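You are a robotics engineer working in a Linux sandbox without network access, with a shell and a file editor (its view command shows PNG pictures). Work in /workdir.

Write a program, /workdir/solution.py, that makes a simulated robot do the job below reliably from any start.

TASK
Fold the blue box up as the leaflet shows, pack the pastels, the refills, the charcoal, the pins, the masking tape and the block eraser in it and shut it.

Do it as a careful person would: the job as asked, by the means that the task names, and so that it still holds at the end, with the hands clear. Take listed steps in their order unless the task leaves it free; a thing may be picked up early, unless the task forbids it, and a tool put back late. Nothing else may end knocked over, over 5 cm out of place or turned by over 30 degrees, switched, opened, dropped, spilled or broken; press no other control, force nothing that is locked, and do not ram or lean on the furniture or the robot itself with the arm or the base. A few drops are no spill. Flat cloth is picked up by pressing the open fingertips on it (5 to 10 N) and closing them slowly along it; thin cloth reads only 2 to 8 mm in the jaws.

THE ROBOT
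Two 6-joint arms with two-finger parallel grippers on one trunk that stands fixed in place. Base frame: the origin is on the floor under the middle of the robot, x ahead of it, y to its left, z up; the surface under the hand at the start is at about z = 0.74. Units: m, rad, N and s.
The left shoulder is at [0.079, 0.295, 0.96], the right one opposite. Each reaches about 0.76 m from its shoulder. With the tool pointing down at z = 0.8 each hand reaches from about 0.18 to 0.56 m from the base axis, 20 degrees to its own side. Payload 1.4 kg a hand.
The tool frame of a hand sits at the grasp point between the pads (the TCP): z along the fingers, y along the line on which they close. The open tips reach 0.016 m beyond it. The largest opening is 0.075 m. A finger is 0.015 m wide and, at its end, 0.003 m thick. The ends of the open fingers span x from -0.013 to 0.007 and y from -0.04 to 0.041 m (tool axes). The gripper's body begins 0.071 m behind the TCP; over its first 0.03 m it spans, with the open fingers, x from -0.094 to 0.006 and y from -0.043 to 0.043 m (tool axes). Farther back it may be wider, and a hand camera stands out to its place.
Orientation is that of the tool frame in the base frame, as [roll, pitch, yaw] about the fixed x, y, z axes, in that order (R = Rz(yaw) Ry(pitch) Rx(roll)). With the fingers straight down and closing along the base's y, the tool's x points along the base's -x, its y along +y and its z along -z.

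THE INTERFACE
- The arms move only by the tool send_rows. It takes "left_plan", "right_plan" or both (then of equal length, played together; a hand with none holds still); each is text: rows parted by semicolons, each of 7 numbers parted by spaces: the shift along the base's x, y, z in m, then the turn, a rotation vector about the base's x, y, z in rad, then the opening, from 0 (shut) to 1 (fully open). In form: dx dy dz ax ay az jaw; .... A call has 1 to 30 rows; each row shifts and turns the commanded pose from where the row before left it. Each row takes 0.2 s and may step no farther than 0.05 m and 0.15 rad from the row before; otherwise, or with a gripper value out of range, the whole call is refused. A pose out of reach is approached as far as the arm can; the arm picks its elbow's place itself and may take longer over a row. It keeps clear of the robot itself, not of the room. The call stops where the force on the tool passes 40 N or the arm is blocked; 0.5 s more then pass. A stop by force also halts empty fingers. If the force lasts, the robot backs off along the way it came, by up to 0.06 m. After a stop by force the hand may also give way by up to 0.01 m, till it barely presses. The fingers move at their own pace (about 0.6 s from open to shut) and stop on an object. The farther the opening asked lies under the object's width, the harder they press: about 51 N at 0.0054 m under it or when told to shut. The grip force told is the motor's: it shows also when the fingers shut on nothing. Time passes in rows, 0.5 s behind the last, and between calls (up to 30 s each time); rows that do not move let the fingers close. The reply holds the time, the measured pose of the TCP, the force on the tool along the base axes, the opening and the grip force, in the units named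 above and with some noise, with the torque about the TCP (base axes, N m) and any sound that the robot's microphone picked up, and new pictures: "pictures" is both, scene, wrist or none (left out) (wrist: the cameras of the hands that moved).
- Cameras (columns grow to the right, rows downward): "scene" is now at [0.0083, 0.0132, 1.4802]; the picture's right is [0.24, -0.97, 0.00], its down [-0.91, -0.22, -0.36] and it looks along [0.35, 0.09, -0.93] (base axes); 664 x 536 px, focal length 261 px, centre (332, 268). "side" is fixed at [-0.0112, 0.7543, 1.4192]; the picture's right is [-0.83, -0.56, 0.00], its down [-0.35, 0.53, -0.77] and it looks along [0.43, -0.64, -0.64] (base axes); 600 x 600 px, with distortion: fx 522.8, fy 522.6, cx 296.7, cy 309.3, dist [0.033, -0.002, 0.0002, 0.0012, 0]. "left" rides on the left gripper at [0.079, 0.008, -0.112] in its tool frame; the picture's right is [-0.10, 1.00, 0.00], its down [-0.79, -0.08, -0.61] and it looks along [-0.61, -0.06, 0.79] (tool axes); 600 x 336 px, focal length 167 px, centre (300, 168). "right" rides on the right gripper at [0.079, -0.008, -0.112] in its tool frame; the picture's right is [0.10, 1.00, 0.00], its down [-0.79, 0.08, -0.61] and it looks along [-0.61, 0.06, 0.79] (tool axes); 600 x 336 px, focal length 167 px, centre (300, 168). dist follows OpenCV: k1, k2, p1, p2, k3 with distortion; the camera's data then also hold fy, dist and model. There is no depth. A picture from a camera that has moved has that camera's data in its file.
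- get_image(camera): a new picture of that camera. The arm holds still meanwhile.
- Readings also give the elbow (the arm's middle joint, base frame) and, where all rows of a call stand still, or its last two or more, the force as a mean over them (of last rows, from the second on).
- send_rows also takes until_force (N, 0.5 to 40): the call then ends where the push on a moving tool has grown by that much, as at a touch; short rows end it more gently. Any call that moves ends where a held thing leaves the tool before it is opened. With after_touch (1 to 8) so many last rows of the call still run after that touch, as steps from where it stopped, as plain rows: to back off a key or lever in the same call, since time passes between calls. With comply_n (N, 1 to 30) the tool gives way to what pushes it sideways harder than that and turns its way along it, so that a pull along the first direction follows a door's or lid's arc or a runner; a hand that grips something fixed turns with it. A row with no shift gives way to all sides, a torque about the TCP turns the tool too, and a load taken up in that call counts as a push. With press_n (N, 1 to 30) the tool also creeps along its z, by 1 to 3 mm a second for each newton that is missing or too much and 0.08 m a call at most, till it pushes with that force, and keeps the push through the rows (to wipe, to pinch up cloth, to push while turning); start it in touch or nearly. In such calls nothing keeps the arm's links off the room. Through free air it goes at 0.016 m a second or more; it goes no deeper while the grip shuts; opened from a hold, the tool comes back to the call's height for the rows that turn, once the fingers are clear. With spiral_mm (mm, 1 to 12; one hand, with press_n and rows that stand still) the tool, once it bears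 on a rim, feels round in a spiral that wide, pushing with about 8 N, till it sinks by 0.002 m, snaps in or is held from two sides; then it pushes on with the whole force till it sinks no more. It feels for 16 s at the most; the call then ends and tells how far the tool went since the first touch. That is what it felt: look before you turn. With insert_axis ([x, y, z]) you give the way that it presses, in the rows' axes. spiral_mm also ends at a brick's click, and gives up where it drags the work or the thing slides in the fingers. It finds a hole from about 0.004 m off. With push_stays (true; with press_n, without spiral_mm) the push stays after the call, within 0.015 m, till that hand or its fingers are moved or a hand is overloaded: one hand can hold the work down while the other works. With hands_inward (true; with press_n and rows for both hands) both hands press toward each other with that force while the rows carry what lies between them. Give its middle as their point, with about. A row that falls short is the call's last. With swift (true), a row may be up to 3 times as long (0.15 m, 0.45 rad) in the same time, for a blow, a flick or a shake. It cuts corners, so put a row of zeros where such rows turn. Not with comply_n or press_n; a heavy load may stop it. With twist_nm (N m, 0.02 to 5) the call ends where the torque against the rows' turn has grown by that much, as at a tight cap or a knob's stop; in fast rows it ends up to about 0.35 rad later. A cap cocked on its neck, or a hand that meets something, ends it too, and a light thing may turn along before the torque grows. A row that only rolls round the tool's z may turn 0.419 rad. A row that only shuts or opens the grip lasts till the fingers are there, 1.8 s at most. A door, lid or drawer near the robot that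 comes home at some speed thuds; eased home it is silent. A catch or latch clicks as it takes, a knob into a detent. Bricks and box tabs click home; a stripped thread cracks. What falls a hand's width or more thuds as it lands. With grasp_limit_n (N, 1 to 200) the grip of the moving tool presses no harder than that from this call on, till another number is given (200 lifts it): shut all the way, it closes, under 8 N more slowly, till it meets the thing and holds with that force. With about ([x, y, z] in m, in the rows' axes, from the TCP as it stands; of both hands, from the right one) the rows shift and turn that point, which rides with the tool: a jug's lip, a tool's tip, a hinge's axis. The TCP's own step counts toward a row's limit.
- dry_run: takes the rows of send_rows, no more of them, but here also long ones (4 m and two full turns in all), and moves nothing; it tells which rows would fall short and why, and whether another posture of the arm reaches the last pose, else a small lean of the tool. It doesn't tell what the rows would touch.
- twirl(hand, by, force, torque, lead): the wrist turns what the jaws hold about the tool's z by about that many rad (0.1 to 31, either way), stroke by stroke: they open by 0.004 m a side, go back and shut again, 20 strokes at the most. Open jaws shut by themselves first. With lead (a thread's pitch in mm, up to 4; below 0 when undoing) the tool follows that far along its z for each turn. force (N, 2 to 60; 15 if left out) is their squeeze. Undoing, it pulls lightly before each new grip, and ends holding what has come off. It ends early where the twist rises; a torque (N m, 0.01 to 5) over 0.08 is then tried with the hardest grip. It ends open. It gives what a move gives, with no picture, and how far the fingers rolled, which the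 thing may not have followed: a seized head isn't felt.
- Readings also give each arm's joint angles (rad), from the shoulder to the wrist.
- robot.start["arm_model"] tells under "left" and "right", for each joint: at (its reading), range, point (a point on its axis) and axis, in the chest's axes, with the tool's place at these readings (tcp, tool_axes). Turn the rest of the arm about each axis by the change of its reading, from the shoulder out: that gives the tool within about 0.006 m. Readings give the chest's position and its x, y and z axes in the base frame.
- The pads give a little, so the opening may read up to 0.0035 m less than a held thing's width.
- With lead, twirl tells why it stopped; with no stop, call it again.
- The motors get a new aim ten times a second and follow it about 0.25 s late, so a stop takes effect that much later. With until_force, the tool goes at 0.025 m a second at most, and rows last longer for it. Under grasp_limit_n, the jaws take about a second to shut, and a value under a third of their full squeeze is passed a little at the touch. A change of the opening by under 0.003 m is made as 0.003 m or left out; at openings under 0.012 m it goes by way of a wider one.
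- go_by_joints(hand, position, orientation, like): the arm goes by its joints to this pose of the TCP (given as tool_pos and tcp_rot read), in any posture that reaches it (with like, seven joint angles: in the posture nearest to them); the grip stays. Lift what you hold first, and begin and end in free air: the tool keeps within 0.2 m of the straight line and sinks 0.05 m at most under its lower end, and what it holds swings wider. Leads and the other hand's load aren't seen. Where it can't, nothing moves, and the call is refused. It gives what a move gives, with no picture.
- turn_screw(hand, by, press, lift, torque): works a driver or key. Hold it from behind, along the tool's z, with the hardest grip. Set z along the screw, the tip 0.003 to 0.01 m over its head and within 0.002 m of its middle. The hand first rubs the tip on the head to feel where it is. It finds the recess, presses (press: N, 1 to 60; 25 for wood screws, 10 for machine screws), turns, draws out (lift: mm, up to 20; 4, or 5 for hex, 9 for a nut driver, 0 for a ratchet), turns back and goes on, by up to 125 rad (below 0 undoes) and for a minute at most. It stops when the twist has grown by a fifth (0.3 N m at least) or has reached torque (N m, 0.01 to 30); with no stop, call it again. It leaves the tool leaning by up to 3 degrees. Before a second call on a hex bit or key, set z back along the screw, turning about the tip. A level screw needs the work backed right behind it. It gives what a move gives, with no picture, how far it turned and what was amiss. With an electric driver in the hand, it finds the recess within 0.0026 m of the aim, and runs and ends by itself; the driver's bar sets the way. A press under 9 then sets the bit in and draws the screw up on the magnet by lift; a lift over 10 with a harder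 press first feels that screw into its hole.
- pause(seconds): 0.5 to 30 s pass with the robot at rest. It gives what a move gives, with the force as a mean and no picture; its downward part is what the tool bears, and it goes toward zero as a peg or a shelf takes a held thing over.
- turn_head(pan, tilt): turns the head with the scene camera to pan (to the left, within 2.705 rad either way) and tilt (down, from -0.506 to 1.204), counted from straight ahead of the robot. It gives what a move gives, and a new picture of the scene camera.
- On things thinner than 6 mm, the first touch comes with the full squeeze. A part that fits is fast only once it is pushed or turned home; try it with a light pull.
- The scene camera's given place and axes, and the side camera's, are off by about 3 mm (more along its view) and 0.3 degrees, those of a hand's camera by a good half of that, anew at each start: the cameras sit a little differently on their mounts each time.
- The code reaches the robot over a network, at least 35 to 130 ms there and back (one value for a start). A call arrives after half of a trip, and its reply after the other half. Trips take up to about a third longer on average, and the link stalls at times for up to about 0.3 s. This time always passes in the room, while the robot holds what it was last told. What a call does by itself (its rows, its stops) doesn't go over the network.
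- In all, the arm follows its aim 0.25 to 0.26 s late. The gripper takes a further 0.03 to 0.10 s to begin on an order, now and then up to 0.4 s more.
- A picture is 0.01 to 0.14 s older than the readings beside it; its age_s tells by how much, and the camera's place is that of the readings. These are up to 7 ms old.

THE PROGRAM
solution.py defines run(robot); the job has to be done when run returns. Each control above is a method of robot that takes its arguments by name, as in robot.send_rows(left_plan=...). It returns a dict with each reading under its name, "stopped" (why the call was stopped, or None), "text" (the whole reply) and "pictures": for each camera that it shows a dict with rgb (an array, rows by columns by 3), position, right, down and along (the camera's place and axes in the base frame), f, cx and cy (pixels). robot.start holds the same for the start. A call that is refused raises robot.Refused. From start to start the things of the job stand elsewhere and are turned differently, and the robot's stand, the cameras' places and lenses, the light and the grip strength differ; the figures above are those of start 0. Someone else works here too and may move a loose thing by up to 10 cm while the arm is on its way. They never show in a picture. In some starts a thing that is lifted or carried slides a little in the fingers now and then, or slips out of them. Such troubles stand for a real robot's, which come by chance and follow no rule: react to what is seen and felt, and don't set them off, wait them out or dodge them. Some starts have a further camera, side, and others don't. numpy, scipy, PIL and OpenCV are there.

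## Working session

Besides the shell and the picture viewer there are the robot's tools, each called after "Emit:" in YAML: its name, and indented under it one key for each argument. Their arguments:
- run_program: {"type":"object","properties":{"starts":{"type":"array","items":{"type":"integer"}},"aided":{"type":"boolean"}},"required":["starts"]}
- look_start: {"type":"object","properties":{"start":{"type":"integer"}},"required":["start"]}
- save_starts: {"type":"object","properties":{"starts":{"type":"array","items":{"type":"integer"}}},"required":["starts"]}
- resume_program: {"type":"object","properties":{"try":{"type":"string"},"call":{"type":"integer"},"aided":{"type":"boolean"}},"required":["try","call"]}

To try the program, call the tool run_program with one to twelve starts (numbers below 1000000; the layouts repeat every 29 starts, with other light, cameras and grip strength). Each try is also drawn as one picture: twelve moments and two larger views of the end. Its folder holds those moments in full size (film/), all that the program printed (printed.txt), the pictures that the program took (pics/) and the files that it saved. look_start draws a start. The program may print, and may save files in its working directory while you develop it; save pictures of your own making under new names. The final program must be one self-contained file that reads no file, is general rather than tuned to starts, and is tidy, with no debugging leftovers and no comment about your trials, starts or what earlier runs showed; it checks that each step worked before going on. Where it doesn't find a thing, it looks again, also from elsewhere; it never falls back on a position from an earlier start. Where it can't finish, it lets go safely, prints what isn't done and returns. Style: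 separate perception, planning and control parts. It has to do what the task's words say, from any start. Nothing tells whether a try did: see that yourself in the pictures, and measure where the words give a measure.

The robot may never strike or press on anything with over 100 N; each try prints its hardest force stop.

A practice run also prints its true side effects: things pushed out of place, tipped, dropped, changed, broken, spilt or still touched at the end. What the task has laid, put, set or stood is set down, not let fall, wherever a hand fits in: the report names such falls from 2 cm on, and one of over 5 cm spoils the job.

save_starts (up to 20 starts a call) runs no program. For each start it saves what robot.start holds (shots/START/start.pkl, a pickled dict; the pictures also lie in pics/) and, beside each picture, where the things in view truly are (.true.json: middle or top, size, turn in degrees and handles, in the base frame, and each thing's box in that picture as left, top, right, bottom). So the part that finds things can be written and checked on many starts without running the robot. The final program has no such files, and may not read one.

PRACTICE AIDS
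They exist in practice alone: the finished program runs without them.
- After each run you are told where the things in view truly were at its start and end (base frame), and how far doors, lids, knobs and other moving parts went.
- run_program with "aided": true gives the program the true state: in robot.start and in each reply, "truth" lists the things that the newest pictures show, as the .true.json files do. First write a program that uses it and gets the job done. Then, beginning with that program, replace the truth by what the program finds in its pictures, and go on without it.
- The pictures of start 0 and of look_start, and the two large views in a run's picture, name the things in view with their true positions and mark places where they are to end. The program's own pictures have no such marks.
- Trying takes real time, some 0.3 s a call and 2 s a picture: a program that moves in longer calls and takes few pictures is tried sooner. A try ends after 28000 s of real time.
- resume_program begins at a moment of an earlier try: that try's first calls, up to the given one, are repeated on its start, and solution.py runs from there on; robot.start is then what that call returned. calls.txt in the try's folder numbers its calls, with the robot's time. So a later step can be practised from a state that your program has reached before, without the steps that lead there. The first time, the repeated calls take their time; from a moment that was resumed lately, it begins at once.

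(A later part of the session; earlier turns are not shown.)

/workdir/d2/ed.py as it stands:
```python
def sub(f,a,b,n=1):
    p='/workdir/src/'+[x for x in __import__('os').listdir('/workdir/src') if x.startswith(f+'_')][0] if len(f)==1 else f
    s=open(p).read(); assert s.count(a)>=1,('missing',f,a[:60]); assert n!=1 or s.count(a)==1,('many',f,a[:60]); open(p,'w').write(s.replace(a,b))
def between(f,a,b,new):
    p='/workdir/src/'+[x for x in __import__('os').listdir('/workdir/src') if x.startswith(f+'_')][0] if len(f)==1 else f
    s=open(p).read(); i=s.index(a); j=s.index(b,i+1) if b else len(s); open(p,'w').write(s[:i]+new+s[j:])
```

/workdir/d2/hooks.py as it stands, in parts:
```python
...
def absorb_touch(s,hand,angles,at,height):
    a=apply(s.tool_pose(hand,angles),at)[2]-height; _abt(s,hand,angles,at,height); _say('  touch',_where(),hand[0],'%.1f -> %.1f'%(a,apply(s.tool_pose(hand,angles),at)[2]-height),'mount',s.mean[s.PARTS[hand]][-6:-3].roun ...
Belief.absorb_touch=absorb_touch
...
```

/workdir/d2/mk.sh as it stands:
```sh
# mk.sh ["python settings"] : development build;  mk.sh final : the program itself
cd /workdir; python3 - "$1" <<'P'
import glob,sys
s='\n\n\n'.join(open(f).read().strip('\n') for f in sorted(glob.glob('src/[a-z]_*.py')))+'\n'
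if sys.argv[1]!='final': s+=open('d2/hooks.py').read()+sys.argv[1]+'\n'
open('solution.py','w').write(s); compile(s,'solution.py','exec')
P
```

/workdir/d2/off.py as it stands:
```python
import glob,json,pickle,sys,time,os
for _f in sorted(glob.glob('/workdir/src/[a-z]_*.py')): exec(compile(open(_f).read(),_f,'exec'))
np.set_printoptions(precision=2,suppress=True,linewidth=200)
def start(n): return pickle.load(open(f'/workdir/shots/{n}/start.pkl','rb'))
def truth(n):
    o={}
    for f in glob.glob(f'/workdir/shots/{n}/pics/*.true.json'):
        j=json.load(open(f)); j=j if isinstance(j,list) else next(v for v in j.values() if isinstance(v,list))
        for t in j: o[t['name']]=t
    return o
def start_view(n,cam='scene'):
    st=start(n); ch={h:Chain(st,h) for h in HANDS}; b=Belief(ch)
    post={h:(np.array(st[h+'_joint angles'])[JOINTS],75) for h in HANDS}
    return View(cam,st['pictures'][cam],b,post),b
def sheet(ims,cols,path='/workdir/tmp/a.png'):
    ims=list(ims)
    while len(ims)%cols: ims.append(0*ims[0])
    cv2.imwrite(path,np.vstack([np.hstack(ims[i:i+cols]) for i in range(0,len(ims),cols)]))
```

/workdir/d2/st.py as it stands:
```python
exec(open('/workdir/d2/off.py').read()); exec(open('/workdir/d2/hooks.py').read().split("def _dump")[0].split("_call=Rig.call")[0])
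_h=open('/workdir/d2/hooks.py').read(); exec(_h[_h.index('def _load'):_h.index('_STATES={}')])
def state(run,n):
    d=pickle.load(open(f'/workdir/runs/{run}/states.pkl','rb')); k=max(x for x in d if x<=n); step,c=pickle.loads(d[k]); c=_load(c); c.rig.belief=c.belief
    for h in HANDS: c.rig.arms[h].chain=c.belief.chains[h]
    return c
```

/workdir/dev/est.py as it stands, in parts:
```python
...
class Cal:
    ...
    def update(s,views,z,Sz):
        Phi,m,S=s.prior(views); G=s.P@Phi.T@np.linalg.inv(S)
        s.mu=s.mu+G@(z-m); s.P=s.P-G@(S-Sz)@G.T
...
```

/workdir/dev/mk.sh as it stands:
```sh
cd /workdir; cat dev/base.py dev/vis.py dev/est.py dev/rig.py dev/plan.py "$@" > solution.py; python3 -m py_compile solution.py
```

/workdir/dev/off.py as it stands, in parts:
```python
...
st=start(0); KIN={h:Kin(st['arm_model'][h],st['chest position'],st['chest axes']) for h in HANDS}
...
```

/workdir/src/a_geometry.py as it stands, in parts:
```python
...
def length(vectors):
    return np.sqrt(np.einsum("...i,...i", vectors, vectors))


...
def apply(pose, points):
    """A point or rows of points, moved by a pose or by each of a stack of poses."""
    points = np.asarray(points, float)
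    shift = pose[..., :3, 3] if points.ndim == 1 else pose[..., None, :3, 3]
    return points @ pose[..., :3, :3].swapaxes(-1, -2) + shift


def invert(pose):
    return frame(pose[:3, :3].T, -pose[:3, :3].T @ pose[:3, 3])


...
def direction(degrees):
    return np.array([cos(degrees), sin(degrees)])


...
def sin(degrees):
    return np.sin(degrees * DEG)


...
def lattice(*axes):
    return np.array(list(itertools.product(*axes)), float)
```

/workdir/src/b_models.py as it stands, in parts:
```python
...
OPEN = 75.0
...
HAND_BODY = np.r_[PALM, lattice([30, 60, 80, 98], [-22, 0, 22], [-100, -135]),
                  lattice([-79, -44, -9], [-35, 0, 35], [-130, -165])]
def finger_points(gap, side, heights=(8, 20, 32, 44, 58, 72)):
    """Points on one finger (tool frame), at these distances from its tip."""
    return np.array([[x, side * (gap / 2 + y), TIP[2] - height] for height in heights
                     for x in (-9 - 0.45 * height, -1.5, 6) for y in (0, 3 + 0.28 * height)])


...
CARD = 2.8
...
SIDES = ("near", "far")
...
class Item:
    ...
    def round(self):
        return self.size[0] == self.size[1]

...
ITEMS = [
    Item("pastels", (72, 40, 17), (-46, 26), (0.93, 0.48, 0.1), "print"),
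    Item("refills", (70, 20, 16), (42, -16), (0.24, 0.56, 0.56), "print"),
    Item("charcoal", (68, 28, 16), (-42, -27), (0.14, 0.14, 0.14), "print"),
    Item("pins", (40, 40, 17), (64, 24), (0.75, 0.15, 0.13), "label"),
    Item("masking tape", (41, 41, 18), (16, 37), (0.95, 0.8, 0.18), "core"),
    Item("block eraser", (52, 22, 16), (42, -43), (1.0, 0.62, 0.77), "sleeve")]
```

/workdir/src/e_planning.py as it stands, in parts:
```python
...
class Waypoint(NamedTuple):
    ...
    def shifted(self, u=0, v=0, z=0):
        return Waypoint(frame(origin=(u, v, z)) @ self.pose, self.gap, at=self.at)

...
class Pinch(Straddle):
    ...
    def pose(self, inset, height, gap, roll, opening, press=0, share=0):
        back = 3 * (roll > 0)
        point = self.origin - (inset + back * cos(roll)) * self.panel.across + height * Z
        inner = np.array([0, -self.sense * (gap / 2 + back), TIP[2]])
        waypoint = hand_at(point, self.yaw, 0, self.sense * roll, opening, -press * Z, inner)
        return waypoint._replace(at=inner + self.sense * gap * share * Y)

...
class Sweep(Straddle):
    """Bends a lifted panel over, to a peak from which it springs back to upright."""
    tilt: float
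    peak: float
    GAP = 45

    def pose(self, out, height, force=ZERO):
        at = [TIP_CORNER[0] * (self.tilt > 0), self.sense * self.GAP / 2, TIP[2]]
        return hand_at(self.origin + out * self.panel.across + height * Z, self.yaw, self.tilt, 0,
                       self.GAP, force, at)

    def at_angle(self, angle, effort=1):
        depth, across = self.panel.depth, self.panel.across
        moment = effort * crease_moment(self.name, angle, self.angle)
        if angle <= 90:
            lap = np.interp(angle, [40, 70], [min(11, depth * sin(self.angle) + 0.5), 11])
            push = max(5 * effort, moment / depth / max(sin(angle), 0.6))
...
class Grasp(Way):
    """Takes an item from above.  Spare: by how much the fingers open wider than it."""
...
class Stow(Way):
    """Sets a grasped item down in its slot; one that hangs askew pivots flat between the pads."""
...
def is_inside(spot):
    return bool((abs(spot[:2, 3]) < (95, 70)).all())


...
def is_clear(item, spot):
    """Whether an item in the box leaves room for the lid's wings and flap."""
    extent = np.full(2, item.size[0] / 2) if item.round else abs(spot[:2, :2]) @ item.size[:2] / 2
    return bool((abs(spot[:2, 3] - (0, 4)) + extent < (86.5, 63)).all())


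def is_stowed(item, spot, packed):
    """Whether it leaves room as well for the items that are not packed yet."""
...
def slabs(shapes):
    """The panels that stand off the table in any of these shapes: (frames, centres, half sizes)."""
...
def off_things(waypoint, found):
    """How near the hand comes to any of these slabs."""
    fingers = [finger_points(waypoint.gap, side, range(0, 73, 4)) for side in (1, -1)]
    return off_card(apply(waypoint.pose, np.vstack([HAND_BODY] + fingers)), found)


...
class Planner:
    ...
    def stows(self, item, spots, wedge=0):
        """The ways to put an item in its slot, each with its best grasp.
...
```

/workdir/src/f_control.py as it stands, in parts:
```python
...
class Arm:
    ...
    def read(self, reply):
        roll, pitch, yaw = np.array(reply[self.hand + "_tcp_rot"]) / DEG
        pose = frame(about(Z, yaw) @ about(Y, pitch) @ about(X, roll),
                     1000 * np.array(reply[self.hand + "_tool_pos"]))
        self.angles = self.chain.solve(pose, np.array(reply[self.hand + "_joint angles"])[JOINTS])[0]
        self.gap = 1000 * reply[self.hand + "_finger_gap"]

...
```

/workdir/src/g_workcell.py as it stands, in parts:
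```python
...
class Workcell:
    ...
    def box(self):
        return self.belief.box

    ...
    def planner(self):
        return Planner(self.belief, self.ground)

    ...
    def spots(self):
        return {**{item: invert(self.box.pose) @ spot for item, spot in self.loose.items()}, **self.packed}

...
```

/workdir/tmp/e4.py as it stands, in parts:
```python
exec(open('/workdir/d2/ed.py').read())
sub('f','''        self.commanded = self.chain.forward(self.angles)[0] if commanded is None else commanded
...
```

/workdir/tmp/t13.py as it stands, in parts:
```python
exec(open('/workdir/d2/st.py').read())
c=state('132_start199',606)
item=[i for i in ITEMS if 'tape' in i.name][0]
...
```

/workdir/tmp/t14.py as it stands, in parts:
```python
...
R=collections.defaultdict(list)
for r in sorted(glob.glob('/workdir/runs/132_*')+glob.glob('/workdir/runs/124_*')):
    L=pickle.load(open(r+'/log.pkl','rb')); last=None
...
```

View /workdir/tmp/w.png

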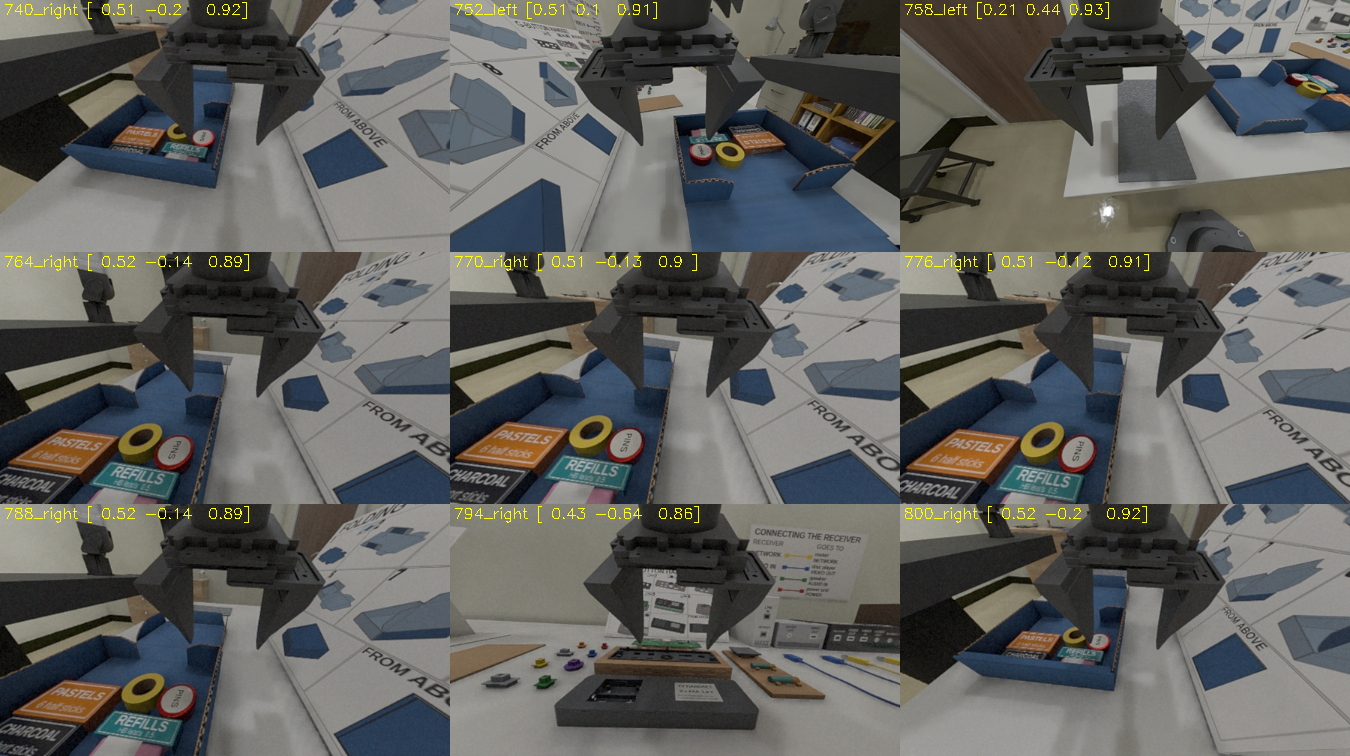

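```bash
cd /workdir && cat > tmp/t15.py <<'E'
exec(open('/workdir/d2/st.py').read())
c=state('132_start199',606)
ang=dict(c.box.angles)
for n in ang:
    if 'ear' in n or n in SIDES: ang[n]=90
def ev(slots):
    items=[replace(i,slot=s) for i,s in zip(ITEMS,slots)]
    for k,item in enumerate(items):
        found=slabs([ang])+[(invert(o.home),o.size[2]/2*Z,np.array(o.size)/2) for o in items[:k]]
        turns=range(0,360,30 if item.round else 90 if item.size[0]<OPEN-18 else 180)
        out=[]
        for tilt in (0,10,20,30):
            r=sorted(((round(float(off_things(Stow('l',0,Grasp('l',0,item,item.home,0,0,0,22),t,tilt).pose(),found)),1),t) for t in turns if t<=90 or t>=270),reverse=True)
            out.append('t%d '%tilt+' '.join('%d:%.0f'%(t,f) for f,t in r[:3]))
        print('  %-12s'%item.name,item.slot,' | '.join(out))
for s in ([(-46,26),(42,-16),(-42,-27),(64,24),(16,37),(42,-43)],
          [(-46,24),(42,-12),(-42,-27),(64,27),(16,42),(42,-38)],
          [(-46,22),(42,-11),(-42,-26),(64,27),(15,43),(42,-38)],
          [(-46,22),(42,-31),(-42,-26),(64,28),(15,43),(38,-3)]):
    print(); ev(s)
E
python3 tmp/t15.py
```

```text
  pastels      (-46, 26) t0 0:6 | t10 0:5 | t20 0:5 | t30 0:4
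  refills      (42, -16) t0 0:20 | t10 0:20 | t20 0:20 | t30 0:14
  charcoal     (-42, -27) t0 0:6 | t10 0:6 | t20 0:5 | t30 0:4
  pins         (64, 24) t0 0:0 330:0 300:0 | t10 0:0 330:0 300:0 | t20 330:2 0:0 300:0 | t30 0:0 330:0 300:0
  masking tape (16, 37) t0 330:4 0:3 30:2 | t10 0:8 30:4 330:3 | t20 0:12 30:6 330:2 | t30 0:12 30:7 330:1
  block eraser (42, -43) t0 90:4 270:0 0:0 | t10 90:7 270:4 0:0 | t20 270:7 90:2 0:0 | t30 270:5 90:0 0:0

  pastels      (-46, 24) t0 0:7 | t10 0:7 | t20 0:7 | t30 0:6
  refills      (42, -12) t0 0:24 | t10 0:24 | t20 0:23 | t30 0:14
  charcoal     (-42, -27) t0 0:6 | t10 0:6 | t20 0:5 | t30 0:4
  pins         (64, 27) t0 0:0 330:0 300:0 | t10 0:0 330:0 300:0 | t20 330:0 300:0 270:0 | t30 330:0 300:0 270:0
  masking tape (16, 42) t0 330:4 0:3 30:2 | t10 0:9 30:4 330:3 | t20 0:13 30:6 330:2 | t30 0:13 30:7 330:1
  block eraser (42, -38) t0 90:3 270:2 0:0 | t10 270:7 90:6 0:0 | t20 90:6 270:6 0:0 | t30 270:4 90:0 0:0

  pastels      (-46, 22) t0 0:9 | t10 0:9 | t20 0:9 | t30 0:8
  refills      (42, -11) t0 0:25 | t10 0:25 | t20 0:24 | t30 0:14
  charcoal     (-42, -26) t0 0:4 | t10 0:4 | t20 0:4 | t30 0:3
  pins         (64, 27) t0 330:0 300:0 270:0 | t10 330:0 300:0 270:0 | t20 330:0 300:0 270:0 | t30 330:0 300:0 270:0
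  masking tape (15, 43) t0 330:3 30:3 0:3 | t10 0:9 30:5 330:2 | t20 0:13 30:6 330:1 | t30 0:12 30:8 330:1
  block eraser (42, -38) t0 90:4 270:2 0:0 | t10 270:8 90:7 0:0 | t20 270:7 90:6 0:0 | t30 270:5 90:0 0:0

  pastels      (-46, 22) t0 0:9 | t10 0:9 | t20 0:9 | t30 0:8
  refills      (42, -31) t0 0:6 | t10 0:6 | t20 0:5 | t30 0:4
  charcoal     (-42, -26) t0 0:4 | t10 0:4 | t20 0:4 | t30 0:3
  pins         (64, 28) t0 0:4 330:0 300:0 | t10 0:3 330:0 300:0 | t20 30:4 0:3 330:0 | t30 30:8 0:3 330:0
  masking tape (15, 43) t0 330:3 30:3 0:3 | t10 0:9 30:5 330:2 | t20 0:14 30:6 330:1 | t30 0:12 30:8 330:1
  block eraser (38, -3) t0 270:4 90:0 0:0 | t10 270:2 90:1 0:0 | t20 90:2 270:1 0:0 | t30 90:2 270:1 0:0
```

```bash
cd /workdir && cat > tmp/t16.py <<'E'
exec(open('/workdir/d2/st.py').read())
import sys
from scipy.optimize import minimize
c=state('132_start199',606)
ang=dict(c.box.angles)
for n in ang:
    if 'ear' in n or n in SIDES: ang[n]=90
ang.update(front=90,top=90,inner=90)
W=[s for s in slabs([ang])]
def aabb(s):
    f,ce,h=s; p=apply(invert(f),ce+lattice((-1,1),(-1,1),(-1,1))*h); return p.min(0),p.max(0)
B=np.array([aabb(s) for s in W]); B=B[B[:,0,1]<90]
items=[replace(i,slot=(0,0)) for i in ITEMS]
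def pts(item,turn,tilt):
    w=Stow('l',0,Grasp('l',0,item,item.home,0,0,0,22),turn,tilt).pose()
    p=apply(w.pose,np.vstack([HAND_BODY]+[finger_points(w.gap,s,range(0,73,4)) for s in (1,-1)])); return p[p[:,2]<62]
P={(k,t,tl):pts(i,t,tl) for k,i in enumerate(items) for t in (0,30,330,90) for tl in (0,20)}
def d_item(p,i,s):
    q=p[:,:2]-s; h=np.maximum(p[:,2]-CARD-i.size[2],0)
    r=np.maximum(length(q)-i.size[0]/2,0) if i.round else length(np.maximum(abs(q)-np.array(i.size[:2])/2,0))
    return np.hypot(r,h).min()
def gap(i,s,j,t):
    d=abs(s-t); a=np.zeros(2) if i.round else np.array(i.size[:2])/2; b=np.zeros(2) if j.round else np.array(j.size[:2])/2
    e=d-a-b; r=i.round*i.size[0]/2+j.round*j.size[0]/2
    return (length(np.maximum(e,0))+min(e.max(),0))-r
def margins(x,et):
    S=x.reshape(6,2); m={}
    for k,i in enumerate(items):
        fs=[]
        for tl in (0,20):
            best=-9
            for t in ((0,30,330) if i.round else (et,) if k==5 else (0,)):
                p=P[k,t,tl]+np.r_[S[k],0]; e=np.maximum(B[:,None,0]-p,p-B[:,None,1])
                f=(length(np.maximum(e,0))+np.minimum(e.max(-1),0)).min()
                for j in range(k): f=min(f,d_item(p,items[j],S[j]))
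                best=max(best,f-(t in(30,330)))
            fs.append(best)
        m['f'+i.name[:3]]=min(fs)+2
        h=np.array(i.size[:2])/2; sv=3.5 if k==5 and et else 1.5; su=1.5 if k==5 and et else 2.5
        m['side'+i.name[:3]]=89-abs(S[k,0])-h[0]-su+0.0
        m['front'+i.name[:3]]=S[k,1]-h[1]+59-sv
        m['back'+i.name[:3]]=70-S[k,1]-h[1]-sv+2
        for j in range(k): m['g'+i.name[:3]+items[j].name[:3]]=gap(i,S[k],items[j],S[j])-1
    return m
def cost(x,et):
    v=np.array(list(margins(x,et).values())); return np.log(np.exp(-v/2).sum())*2
if len(sys.argv)>1:
    for x,et in eval(sys.argv[1]):
        x=np.array(x,float).ravel(); m=margins(x,et); print(round(cost(x,et),1),{k:round(v,1) for k,v in sorted(m.items(),key=lambda e:e[1])[:12]})
    sys.exit()
starts=[([(-46,26),(42,-16),(-42,-27),(64,24),(16,37),(42,-43)],90),
 ([(-46,22),(42,-31),(-42,-26),(60,28),(10,43),(38,-3)],90),
 ([(-44,12),(42,-33),(-42,-32),(56,2),(30,44),(-22,53)],0),
 ([(-44,-20),(42,5),(42,-28),(-56,30),(-8,40),(50,37)],0),
 ([(-44,-20),(42,-32),(42,3),(-56,30),(-8,42),(46,37)],0),
 ([(-44,-20),(42,-32),(42,3),(-56,30),(-8,42),(50,42)],90),
 ([(-44,18),(42,-32),(-42,-28),(56,30),(12,46),(30,-3)],0),
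 ([(-44,18),(42,-32),(-42,-28),(10,46),(58,30),(30,-3)],0),
 ([(-44,-20),(42,-32),(-44,25),(56,30),(12,46),(30,-3)],0),
 ([(-44,-20),(-44,25),(42,-28),(50,12),(8,46),(-40,52)],0),
 ([(-44,-20),(-44,20),(42,-28),(56,14),(22,48),(-30,52)],0),
 ([(44,-20),(-44,-32),(-42,3),(52,28),(2,44),(-55,38)],0)]
for x,et in starts:
    x=np.array(x,float).ravel(); c0=cost(x,et); r=minimize(cost,x,args=(et,),method='BFGS',options=dict(maxiter=40,eps=.3))
    x=r.x.round(); m=margins(x,et)
    print('%.1f -> %.1f'%(c0,cost(x,et)),et,x.reshape(6,2).astype(int).tolist(),{k:round(float(v),1) for k,v in sorted(m.items(),key=lambda e:e[1])[:5]},flush=True)
E
timeout 560 python3 tmp/t16.py
```

```text
1.0 -> -0.4 90 [[-46, 24], [41, -13], [-42, -26], [61, 29], [16, 40], [42, -40]] {'fpin': 4.1, 'sidepas': 4.5, 'gmaspas': 4.5, 'frontblo': 4.5, 'gmaspin': 4.8}
3.0 -> -0.3 90 [[-46, 23], [41, -35], [-42, -27], [61, 28], [16, 40], [39, -9]] {'gbloref': 4.0, 'fref': 4.2, 'sidepas': 4.5, 'gmaspas': 4.5, 'gblopin': 5.0}
1.3 -> 1.2 0 [[-44, 12], [42, -33], [-42, -33], [56, 2], [30, 44], [-22, 54]] {'fpin': 2.0, 'fmas': 2.0, 'fcha': 2.2, 'fblo': 2.9, 'gpinref': 4.0}
0.2 -> -0.3 0 [[-44, -21], [42, 4], [42, -28], [-56, 30], [-8, 40], [50, 38]] {'fcha': 2.0, 'fpin': 3.1, 'fblo': 4.5, 'sidepas': 6.5, 'gcharef': 7.0}
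0.3 -> -0.2 0 [[-44, -21], [42, -33], [42, 4], [-56, 30], [-8, 42], [46, 37]] {'fblo': 2.0, 'fpin': 3.1, 'fcha': 5.1, 'fref': 6.2, 'sidepas': 6.5}
0.1 -> -0.5 90 [[-43, -21], [42, -34], [42, 5], [-56, 31], [-9, 42], [49, 42]] {'fpin': 2.4, 'fblo': 3.2, 'fref': 5.2, 'gmaspin': 6.8, 'gmascha': 7.1}
1.9 -> 0.7 0 [[-47, 17], [42, -34], [-42, -30], [59, 32], [13, 44], [30, -6]] {'fblo': 2.0, 'fpin': 2.5, 'sidepas': 3.5, 'gmaspas': 3.5, 'fcha': 5.1}
2.6 -> 0.5 0 [[-46, 17], [42, -34], [-42, -30], [15, 44], [60, 31], [30, -7]] {'fblo': 2.0, 'fmas': 2.8, 'sidepas': 4.5, 'gpinpas': 5.0, 'gbloref': 5.0}
1.6 -> 0.1 0 [[-42, -21], [41, -35], [-47, 30], [61, 28], [14, 39], [30, -8]] {'fblo': 2.0, 'fref': 4.2, 'gblopin': 4.5, 'gbloref': 5.0, 'fpin': 5.5}
2.9 -> 0.7 0 [[-40, -23], [-45, 22], [41, -29], [57, 13], [18, 42], [-46, 52]] {'fblo': 0.7, 'fpin': 2.0, 'fpas': 6.2, 'fcha': 6.2, 'sideref': 6.5}
1.3 -> 0.2 0 [[-43, -24], [-43, 20], [42, -28], [58, 13], [20, 44], [-32, 53]] {'fpin': 2.0, 'fblo': 3.6, 'gblomas': 4.5, 'fpas': 5.2, 'fmas': 5.8}
0.5 -> 0.2 0 [[44, -20], [-44, -33], [-42, 3], [52, 28], [2, 44], [-55, 39]] {'fpin': 2.0, 'fblo': 3.1, 'fcha': 4.1, 'fmas': 5.0, 'sideblo': 5.5}
```

```bash
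cd /workdir && cat >> tmp/t14.py <<'E'
print()
for k,v in R.items():
    print(k,' '.join('%+.0f:%+.1f'%(x[5]-x[3],x[11]) for x in sorted(v,key=lambda x:x[5]-x[3])))
rows=[(x[5]-x[3],x[3],1,x[11]) for k,v in R.items() for x in v if k not in('pins','masking tape') and abs(x[11])<12]
a=np.array(rows); co=np.linalg.lstsq(a[:,:3],a[:,3],rcond=None)[0]; print(co,a[:,3].std(),(a[:,3]-a[:,:3]@co).std())
E
python3 tmp/t14.py | tail -8
```

```text
pastels -10:+1.3 -10:-0.9 +0:+4.2 +0:+0.6 +0:-0.4 +0:+2.0 +0:+1.2 +0:-0.9 +0:-0.7 +0:+1.0 +0:-1.1 +0:+2.8 +0:+2.8 +0:-3.7 +0:-0.9 +0:+0.1 +0:-0.4 +0:-1.0 +0:+0.6 +0:-1.8 +0:-3.0
refills -10:+1.9 -10:+1.2 -10:+2.9 +0:+1.2 +0:+2.3 +0:+2.3 +0:+0.0 +0:-2.4 +0:+0.6 +0:-1.0 +0:+0.8 +0:-0.2 +0:-2.3 +0:+1.0 +0:-1.0 +0:-0.7 +0:+3.6 +0:-1.4 +0:+0.9
charcoal -10:+3.0 -10:+3.7 -10:+2.2 -10:+3.8 -2:+0.1 +0:-1.3 +0:+1.5 +0:-0.4 +0:+12.0 +0:-2.8 +0:+2.0 +0:+2.0 +0:+1.1 +0:-0.1 +0:-0.1 +0:-0.7 +0:+1.5 +0:+12.9 +0:-4.5
pins -10:-1.7 -10:+0.9 -10:+0.8 -10:+1.0 -10:-2.6 -2:-2.9 -2:-3.7 +0:-1.2 +0:-7.0 +0:-3.0 +0:+0.8 +0:-7.0 +0:-2.2 +0:-7.7 +0:-6.8 +0:-4.4 +0:-9.0 +0:-5.8 +0:-4.2
masking tape -10:+4.2 -10:+4.9 -10:+4.0 -10:-1.3 -10:+2.8 -10:+2.1 -10:+0.8 -10:+2.3 -2:-0.6 +0:+1.3 +0:+1.0 +0:-1.7 +0:-0.4 +0:-2.5 +0:+2.6 +0:+2.9 +5:+0.3 +5:-3.5
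block eraser -10:-3.3 -10:+2.7 -10:+5.0 -10:-1.6 -10:+1.5 -10:-2.8 -10:+1.1 -10:-1.4 -2:-4.7 -2:+5.2 +0:+2.7 +0:-1.3 +0:-2.0 +0:-0.8 +10:-3.1 +10:-3.9 +10:-5.3 +10:-4.1 +25:-7.7
[-0.23712338 -0.05151069 -0.08554358] 2.479462386438192 2.090789032710381
```

```bash
cd /workdir && python3 - <<'E'
exec(open('/workdir/d2/ed.py').read())
sub('b','(72, 40, 17), (-46, 26)','(72, 40, 17), (-47, 23)')
sub('b','(70, 20, 16), (42, -16)','(70, 20, 16), (42, -13)')
sub('b','(40, 40, 17), (64, 24)','(40, 40, 17), (62, 28)')
sub('b','(41, 41, 18), (16, 37)','(41, 41, 18), (15, 43)')
sub('b','(52, 22, 16), (42, -43)','(52, 22, 16), (42, -39)')
sub('e','''    tilt: float

    def pose(self, height=0, spare=7):
        lying = replace(self.grasp, spot=self.grasp.item.home, turn=self.turn, tilt=self.tilt, roll=0)
        return lying.pose(spare).shifted(z=height)
''','''    tilt: float
    PIVOT = 14      # how far up the fingers it pivots

    def pose(self, height=0, spare=7):
        lying = replace(self.grasp, spot=self.grasp.item.home, turn=self.turn, tilt=self.tilt, roll=0)
        return lying.pose(spare).shifted(*self.PIVOT * sin(self.grasp.tilt - self.tilt) * direction(self.turn), height)
''')
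sub('e','(0, 4)) + extent < (86.5, 63)','(0, 6)) + extent < (87, 65)')
E
bash d2/mk.sh "AID=False" && awk 'length>120' src/*.py; sed -i "s/^SL=.*/SL={'pastels':(-47,23),'charcoal':(-42,-27),'masking tape':(15,43),'refills':(42,-13),'pins':(62,28),'block eraser':(42,-39)}/; s#glob.glob('/workdir/runs/132_\*')+glob.glob('/workdir/runs/124_\*')#glob.glob('/workdir/runs/13[5-9]_*')+glob.glob('/workdir/runs/14?_*')#" tmp/t14.py
cat > tmp/t17.py <<'E'
exec(open('/workdir/d2/st.py').read())
for run,calls in (('132_start197',(541,565,584,603,621,640)),):
    for n,item in zip(calls,ITEMS):
        c=state(run,n); spots={i:(i.home if is_inside(s) else s) for i,s in c.spots.items()}
        w=c.planner.stows(item,spots)[0]; print(item.name,w.hand,round(w.cost,1),w.turn,w.tilt,w.grasp.tilt,apply(w.pose().pose,w.grasp.MIDDLE).round(1),is_clear(item,item.home),is_stowed(item,item.home,ITEMS[:ITEMS.index(item)+1]))
E
python3 tmp/t17.py; python3 -c "import solution" && echo ok
```

```text
pastels left 0.0 0.0 0.0 0.0 [-47.   23.   11.8] True True
refills right 0.0 0.0 0.0 0.0 [ 42.  -13.   11.8] True True
charcoal left 0.0 0.0 0.0 0.0 [-42.  -27.   11.8] True True
pins right 11.3 0.0 0.0 0.0 [62.  28.  11.8] True True
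masking tape left 0.0 180.0 0.0 0.0 [15.  43.  11.8] True True
block eraser right 1.2 90.0 10.0 10.0 [ 42. -39.  13.] True True
ok
```

Emit:
run_program:
  starts: [232,233,234,235,236,237,238,239,240,241,160,170]
  aided: true

```text
start 232: the program ran to its end; ended at 1837 s after 816 calls; force stops 2, the hardest at 52 N; side effects: none; picture: runs/135_start232/film.png
truly, at the start (base frame, m): blue box middle [0.448, -0.008, 0.741], turned 14.0 degrees; pastels middle [0.371, 0.411, 0.753], turned -77.0 degrees; blue box inside top [0.448, -0.006, 0.743], turned 14.0 degrees; refills middle [0.54, -0.274, 0.753], turned 94.0 degrees; charcoal middle [0.455, 0.424, 0.753], turned -87.0 degrees; pins middle [0.455, -0.274, 0.753], turned 84.0 degrees; masking tape middle [0.539, 0.437, 0.754], turned -78.0 degrees; block eraser middle [0.37, -0.273, 0.753], turned 93.0 degrees; blue box left front ear middle [0.356, -0.134, 0.741], turned to -0.0 degrees (shut 90.0, open 0.0); blue box left side middle [0.331, -0.037, 0.741], turned to 0.0 degrees (shut 90.0, open 0.0); blue box front wall middle [0.472, -0.103, 0.741], turned to -0.0 degrees (shut 90.0, open 0.0); blue box left lid wing middle [0.295, 0.153, 0.741], turned to 0.0 degrees (shut 90.0, open 0.0); blue box wall top middle [0.478, -0.129, 0.741], turned to -0.0 degrees (shut 90.0, open 0.0); blue box inner wall middle [0.485, -0.155, 0.741], turned to -0.0 degrees (shut 90.0, open 0.0); blue box left back ear middle [0.308, 0.057, 0.741], turned to 0.0 degrees (shut 90.0, open 0.0); blue box lid middle [0.402, 0.177, 0.741], turned to 0.0 degrees (shut 90.0, open 0.0)
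truly, at the end (base frame, m): blue box middle [0.378, -0.073, 0.741], turned 1.0 degrees; pastels middle [0.331, -0.05, 0.751], turned -179.0 degrees; blue box inside top [0.378, -0.071, 0.743], turned 1.0 degrees; refills middle [0.419, -0.089, 0.751], turned 3.0 degrees; charcoal middle [0.337, -0.103, 0.751], turned 2.0 degrees; pins middle [0.432, -0.045, 0.751], turned 84.0 degrees; masking tape middle [0.391, -0.031, 0.752], turned 132.0 degrees; felt pad middle [0.455, 0.424, 0.742], turned -81.0 degrees; cork pad middle [0.455, -0.273, 0.742], turned 90.0 degrees; blue box left front ear middle [0.312, -0.145, 0.765], turned to 89.6 degrees (shut 90.0, open 0.0); blue box wall top middle [0.379, -0.144, 0.789], turned to 88.7 degrees (shut 90.0, open 0.0); blue box front wall middle [0.379, -0.147, 0.765], turned to 89.4 degrees (shut 90.0, open 0.0); blue box inner wall middle [0.379, -0.14, 0.766], turned to 90.5 degrees (shut 90.0, open 0.0); blue box lid flap middle [0.379, -0.136, 0.769], turned to 86.9 degrees (shut 90.0, open 0.0); blue box right front ear middle [0.446, -0.142, 0.765], turned to 89.6 degrees (shut 90.0, open 0.0); blue box left side middle [0.281, -0.075, 0.765], turned to 89.7 degrees (shut 90.0, open 0.0)
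truly, parts that move: blue box left front ear turns from 90 (shut) to 0 (open) degrees: -0 at the start, -28.1 to 147.3 on the way, 89.6 at the end; blue box left side turns from 90 (shut) to 0 (open) degrees: 0 at the start, 0 to 148.3 on the way, 89.7 at the end; blue box front wall turns from 90 (shut) to 0 (open) degrees: -0 at the start, -0.2 to 90.5 on the way, 89.4 at the end; blue box left lid wing turns from 90 (shut) to 0 (open) degrees: 0 at the start, 0 to 151.2 on the way, 87.9 at the end; blue box wall top turns from 90 (shut) to 0 (open) degrees: -0 at the start, -1.4 to 90.1 on the way, 88.7 at the end; blue box inner wall turns from 90 (shut) to 0 (open) degrees: -0 at the start, -0 to 116.6 on the way, 90.5 at the end; blue box left back ear turns from 90 (shut) to 0 (open) degrees: 0 at the start, -28.6 to 156.3 on the way, 89.6 at the end; blue box lid turns from 90 (shut) to 0 (open) degrees: 0 at the start, -0.6 to 94.6 on the way, 92.6 at the end
| 0@12 pi:14 pi:24 sw:86 | 1@60 [Trouble stopped in row 10 (right hand): the force on the tool passed] pi:1 pi:12 pi:18 sw:92/82 | 2@151 <l:81/84 sw:89 | 3@183 <l:82 sw:97 | 4@208 tu:85 | 5@227 [Trouble the ear is not between the fingers] tu:-31 tu:84 | 6@267 tu:89 | 7@286 [Trouble stopped in row 4 (right hand): the force on the tool passed ] tu:-40 tu:86 tu:88 | 8@347 pi:8 pi:15/20 cr:28,67/47,15/34 tu:87,96/76,-3/102 pr:90 | 9@467 pi:18 sw:77 | 10@498 pi:19 sw:88 | 11@549 pi:20 sw:92 | 12@586 pas:-4+1 y0 | 13@604 ref:+1-0 y2 | 14@623 cha:+5-2 y2 | 15@653 pin:-4-2 y0 | 16@672 mas:+1-2 y0 | 17@692 blo:+1-3 y0 | 18@710 <l:89 | 19@713 <l:94 | 20@715 | 21@717 <l:90 <l:89 li:12,1 pu:37,3/0 | 22@760 cl:97,84/93 pr:96 pr:102/93 | END@815 t=1837 cpu=205

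start 233: the program ran to its end; ended at 1684 s after 769 calls; force stops 0; side effects: none; picture: runs/135_start233/film.png
truly, at the start (base frame, m): blue box middle [0.463, -0.062, 0.741], turned 42.0 degrees; pastels middle [0.514, 0.29, 0.753], turned 92.0 degrees; blue box inside top [0.462, -0.06, 0.743], turned 42.0 degrees; refills middle [0.359, -0.353, 0.753], turned 174.0 degrees; charcoal middle [0.429, 0.293, 0.753], turned 82.0 degrees; pins middle [0.344, -0.437, 0.753], turned 164.0 degrees; masking tape middle [0.344, 0.295, 0.754], turned 91.0 degrees; block eraser middle [0.329, -0.52, 0.753], turned 173.0 degrees; blue box lid middle [0.337, 0.081, 0.741], turned to -0.0 degrees (shut 90.0, open 0.0); blue box left side middle [0.373, -0.141, 0.741], turned to 0.0 degrees (shut 90.0, open 0.0); blue box lid flap middle [0.279, 0.147, 0.741], turned to 0.0 degrees (shut 90.0, open 0.0); blue box left front ear middle [0.44, -0.216, 0.741], turned to -0.0 degrees (shut 90.0, open 0.0); blue box left lid wing middle [0.253, 0.01, 0.741], turned to 0.0 degrees (shut 90.0, open 0.0); blue box back wall middle [0.398, 0.011, 0.741], turned to -0.0 degrees (shut 90.0, open 0.0); blue box right lid wing middle [0.417, 0.156, 0.741], turned to 0.0 degrees (shut 90.0, open 0.0); blue box left back ear middle [0.309, -0.069, 0.741], turned to 0.0 degrees (shut 90.0, open 0.0)
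truly, at the end (base frame, m): blue box middle [0.382, -0.086, 0.741], turned 6.0 degrees; blue box inside top [0.382, -0.084, 0.743], turned 6.0 degrees; refills middle [0.424, -0.098, 0.751], turned -174.0 degrees; charcoal middle [0.352, -0.117, 0.751], turned 5.0 degrees; pins middle [0.435, -0.052, 0.751], turned 169.0 degrees; masking tape middle [0.392, -0.041, 0.752], turned 97.0 degrees; block eraser middle [0.427, -0.124, 0.751], turned 8.0 degrees; cork pad middle [0.344, -0.436, 0.742], turned 170.0 degrees; felt pad middle [0.431, 0.303, 0.742], turned 89.0 degrees; blue box left front ear middle [0.322, -0.163, 0.765], turned to 89.6 degrees (shut 90.0, open 0.0); blue box wall top middle [0.389, -0.157, 0.789], turned to 88.7 degrees (shut 90.0, open 0.0); blue box front wall middle [0.389, -0.16, 0.765], turned to 89.4 degrees (shut 90.0, open 0.0); blue box inner wall middle [0.389, -0.153, 0.766], turned to 90.5 degrees (shut 90.0, open 0.0); blue box lid flap middle [0.388, -0.148, 0.768], turned to 86.3 degrees (shut 90.0, open 0.0); rocker button middle [0.58, -0.53, 0.748], turned -90.0 degrees; blue box left side middle [0.286, -0.096, 0.765], turned to 89.7 degrees (shut 90.0, open 0.0)
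truly, parts that move: blue box lid turns from 90 (shut) to 0 (open) degrees: -0 at the start, -0.4 to 95 on the way, 93.3 at the end; blue box left side turns from 90 (shut) to 0 (open) degrees: 0 at the start, 0 to 147 on the way, 89.7 at the end; blue box lid flap turns from 90 (shut) to 0 (open) degrees: 0 at the start, 0 to 142.9 on the way, 86.3 at the end; blue box left front ear turns from 90 (shut) to 0 (open) degrees: -0 at the start, -25.6 to 145.6 on the way, 89.6 at the end; blue box left lid wing turns from 90 (shut) to 0 (open) degrees: 0 at the start, 0 to 155.5 on the way, 90.6 at the end; blue box back wall turns from 90 (shut) to 0 (open) degrees: -0 at the start, -1.5 to 90.6 on the way, 87.4 at the end; blue box right lid wing turns from 90 (shut) to 0 (open) degrees: 0 at the start, 0 to 148.3 on the way, 87.8 at the end; blue box left back ear turns from 90 (shut) to 0 (open) degrees: 0 at the start, -26 to 156.4 on the way, 89.6 at the end
| 0@12 pi:20 sw:85 sw:86 | 1@125 pi:15 sw:85 sw:86 | 2@184 <l:84 sw:91/88 | 3@209 <l:84 sw:88 | 4@238 tu:85 | 5@257 tu:85 | 6@276 tu:90 | 7@296 tu:87 tu:90 | 8@333 pi:8/12 pi:17/21 cr:27,73/48,9/33 tu:87,100/78,50/101 pr:90 | 9@444 pi:18 sw:74 | 10@483 pi:18 sw:91 | 11@528 pi:19 sw:87 | 12@562 pas:-1+0 y1 | 13@581 ref:+2-1 y1 | 14@599 cha:+10+0 y1 | 15@617 pin:-3+0 y0 | 16@635 mas:+2+1 y0 | 17@656 blo:-1+0 y1 | 18@674 <l:91 | 19@677 <l:87 | 20@679 | 21@681 <l:90 <l:89 li:14,-1 pu:37,2 | 22@720 cl:93,88/94 pr:89/95 pr:92 | END@768 t=1684 cpu=157

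start 234: the program ran to its end; ended at 1706 s after 760 calls; force stops 1, the hardest at 40 N; side effects: none; picture: runs/135_start234/film.png
truly, at the start (base frame, m): blue box middle [0.443, -0.15, 0.741], turned 36.0 degrees; pastels middle [0.52, 0.209, 0.753], turned 96.0 degrees; blue box inside top [0.442, -0.148, 0.743], turned 36.0 degrees; refills middle [0.479, -0.407, 0.753], turned -174.0 degrees; charcoal middle [0.435, 0.207, 0.753], turned 86.0 degrees; pins middle [0.481, -0.492, 0.753], turned 176.0 degrees; masking tape middle [0.35, 0.204, 0.754], turned 95.0 degrees; block eraser middle [0.484, -0.577, 0.753], turned -175.0 degrees; felt pad middle [0.435, 0.207, 0.742], turned 92.0 degrees; cork pad middle [0.481, -0.492, 0.742], turned -178.0 degrees; blue box lid flap middle [0.278, 0.075, 0.741], turned to 0.0 degrees (shut 90.0, open 0.0); blue box left front ear middle [0.405, -0.301, 0.741], turned to -0.0 degrees (shut 90.0, open 0.0); blue box right lid wing middle [0.417, 0.071, 0.741], turned to 0.0 degrees (shut 90.0, open 0.0); blue box left side middle [0.346, -0.22, 0.741], turned to 0.0 degrees (shut 90.0, open 0.0); blue box lid middle [0.33, 0.004, 0.741], turned to -0.0 degrees (shut 90.0, open 0.0)
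truly, at the end (base frame, m): blue box middle [0.38, -0.092, 0.741], turned -1.0 degrees; pastels middle [0.332, -0.069, 0.751], turned -1.0 degrees; blue box inside top [0.38, -0.09, 0.743], turned -1.0 degrees; refills middle [0.421, -0.108, 0.751], turned 179.0 degrees; charcoal middle [0.336, -0.121, 0.751], turned -1.0 degrees; pins middle [0.437, -0.064, 0.751], turned 175.0 degrees; masking tape middle [0.395, -0.049, 0.752], turned 93.0 degrees; block eraser middle [0.422, -0.13, 0.751], turned 180.0 degrees; cork pad middle [0.481, -0.492, 0.742], turned -179.0 degrees; blue box left front ear middle [0.312, -0.162, 0.765], turned to 89.6 degrees (shut 90.0, open 0.0); blue box wall top middle [0.379, -0.163, 0.789], turned to 89.0 degrees (shut 90.0, open 0.0); blue box front wall middle [0.379, -0.166, 0.765], turned to 89.4 degrees (shut 90.0, open 0.0); felt pad middle [0.435, 0.207, 0.742], turned 92.0 degrees; blue box inner wall middle [0.379, -0.159, 0.766], turned to 90.1 degrees (shut 90.0, open 0.0); blue box lid flap middle [0.379, -0.155, 0.768], turned to 86.5 degrees (shut 90.0, open 0.0); blue box right front ear middle [0.447, -0.164, 0.765], turned to 89.6 degrees (shut 90.0, open 0.0)
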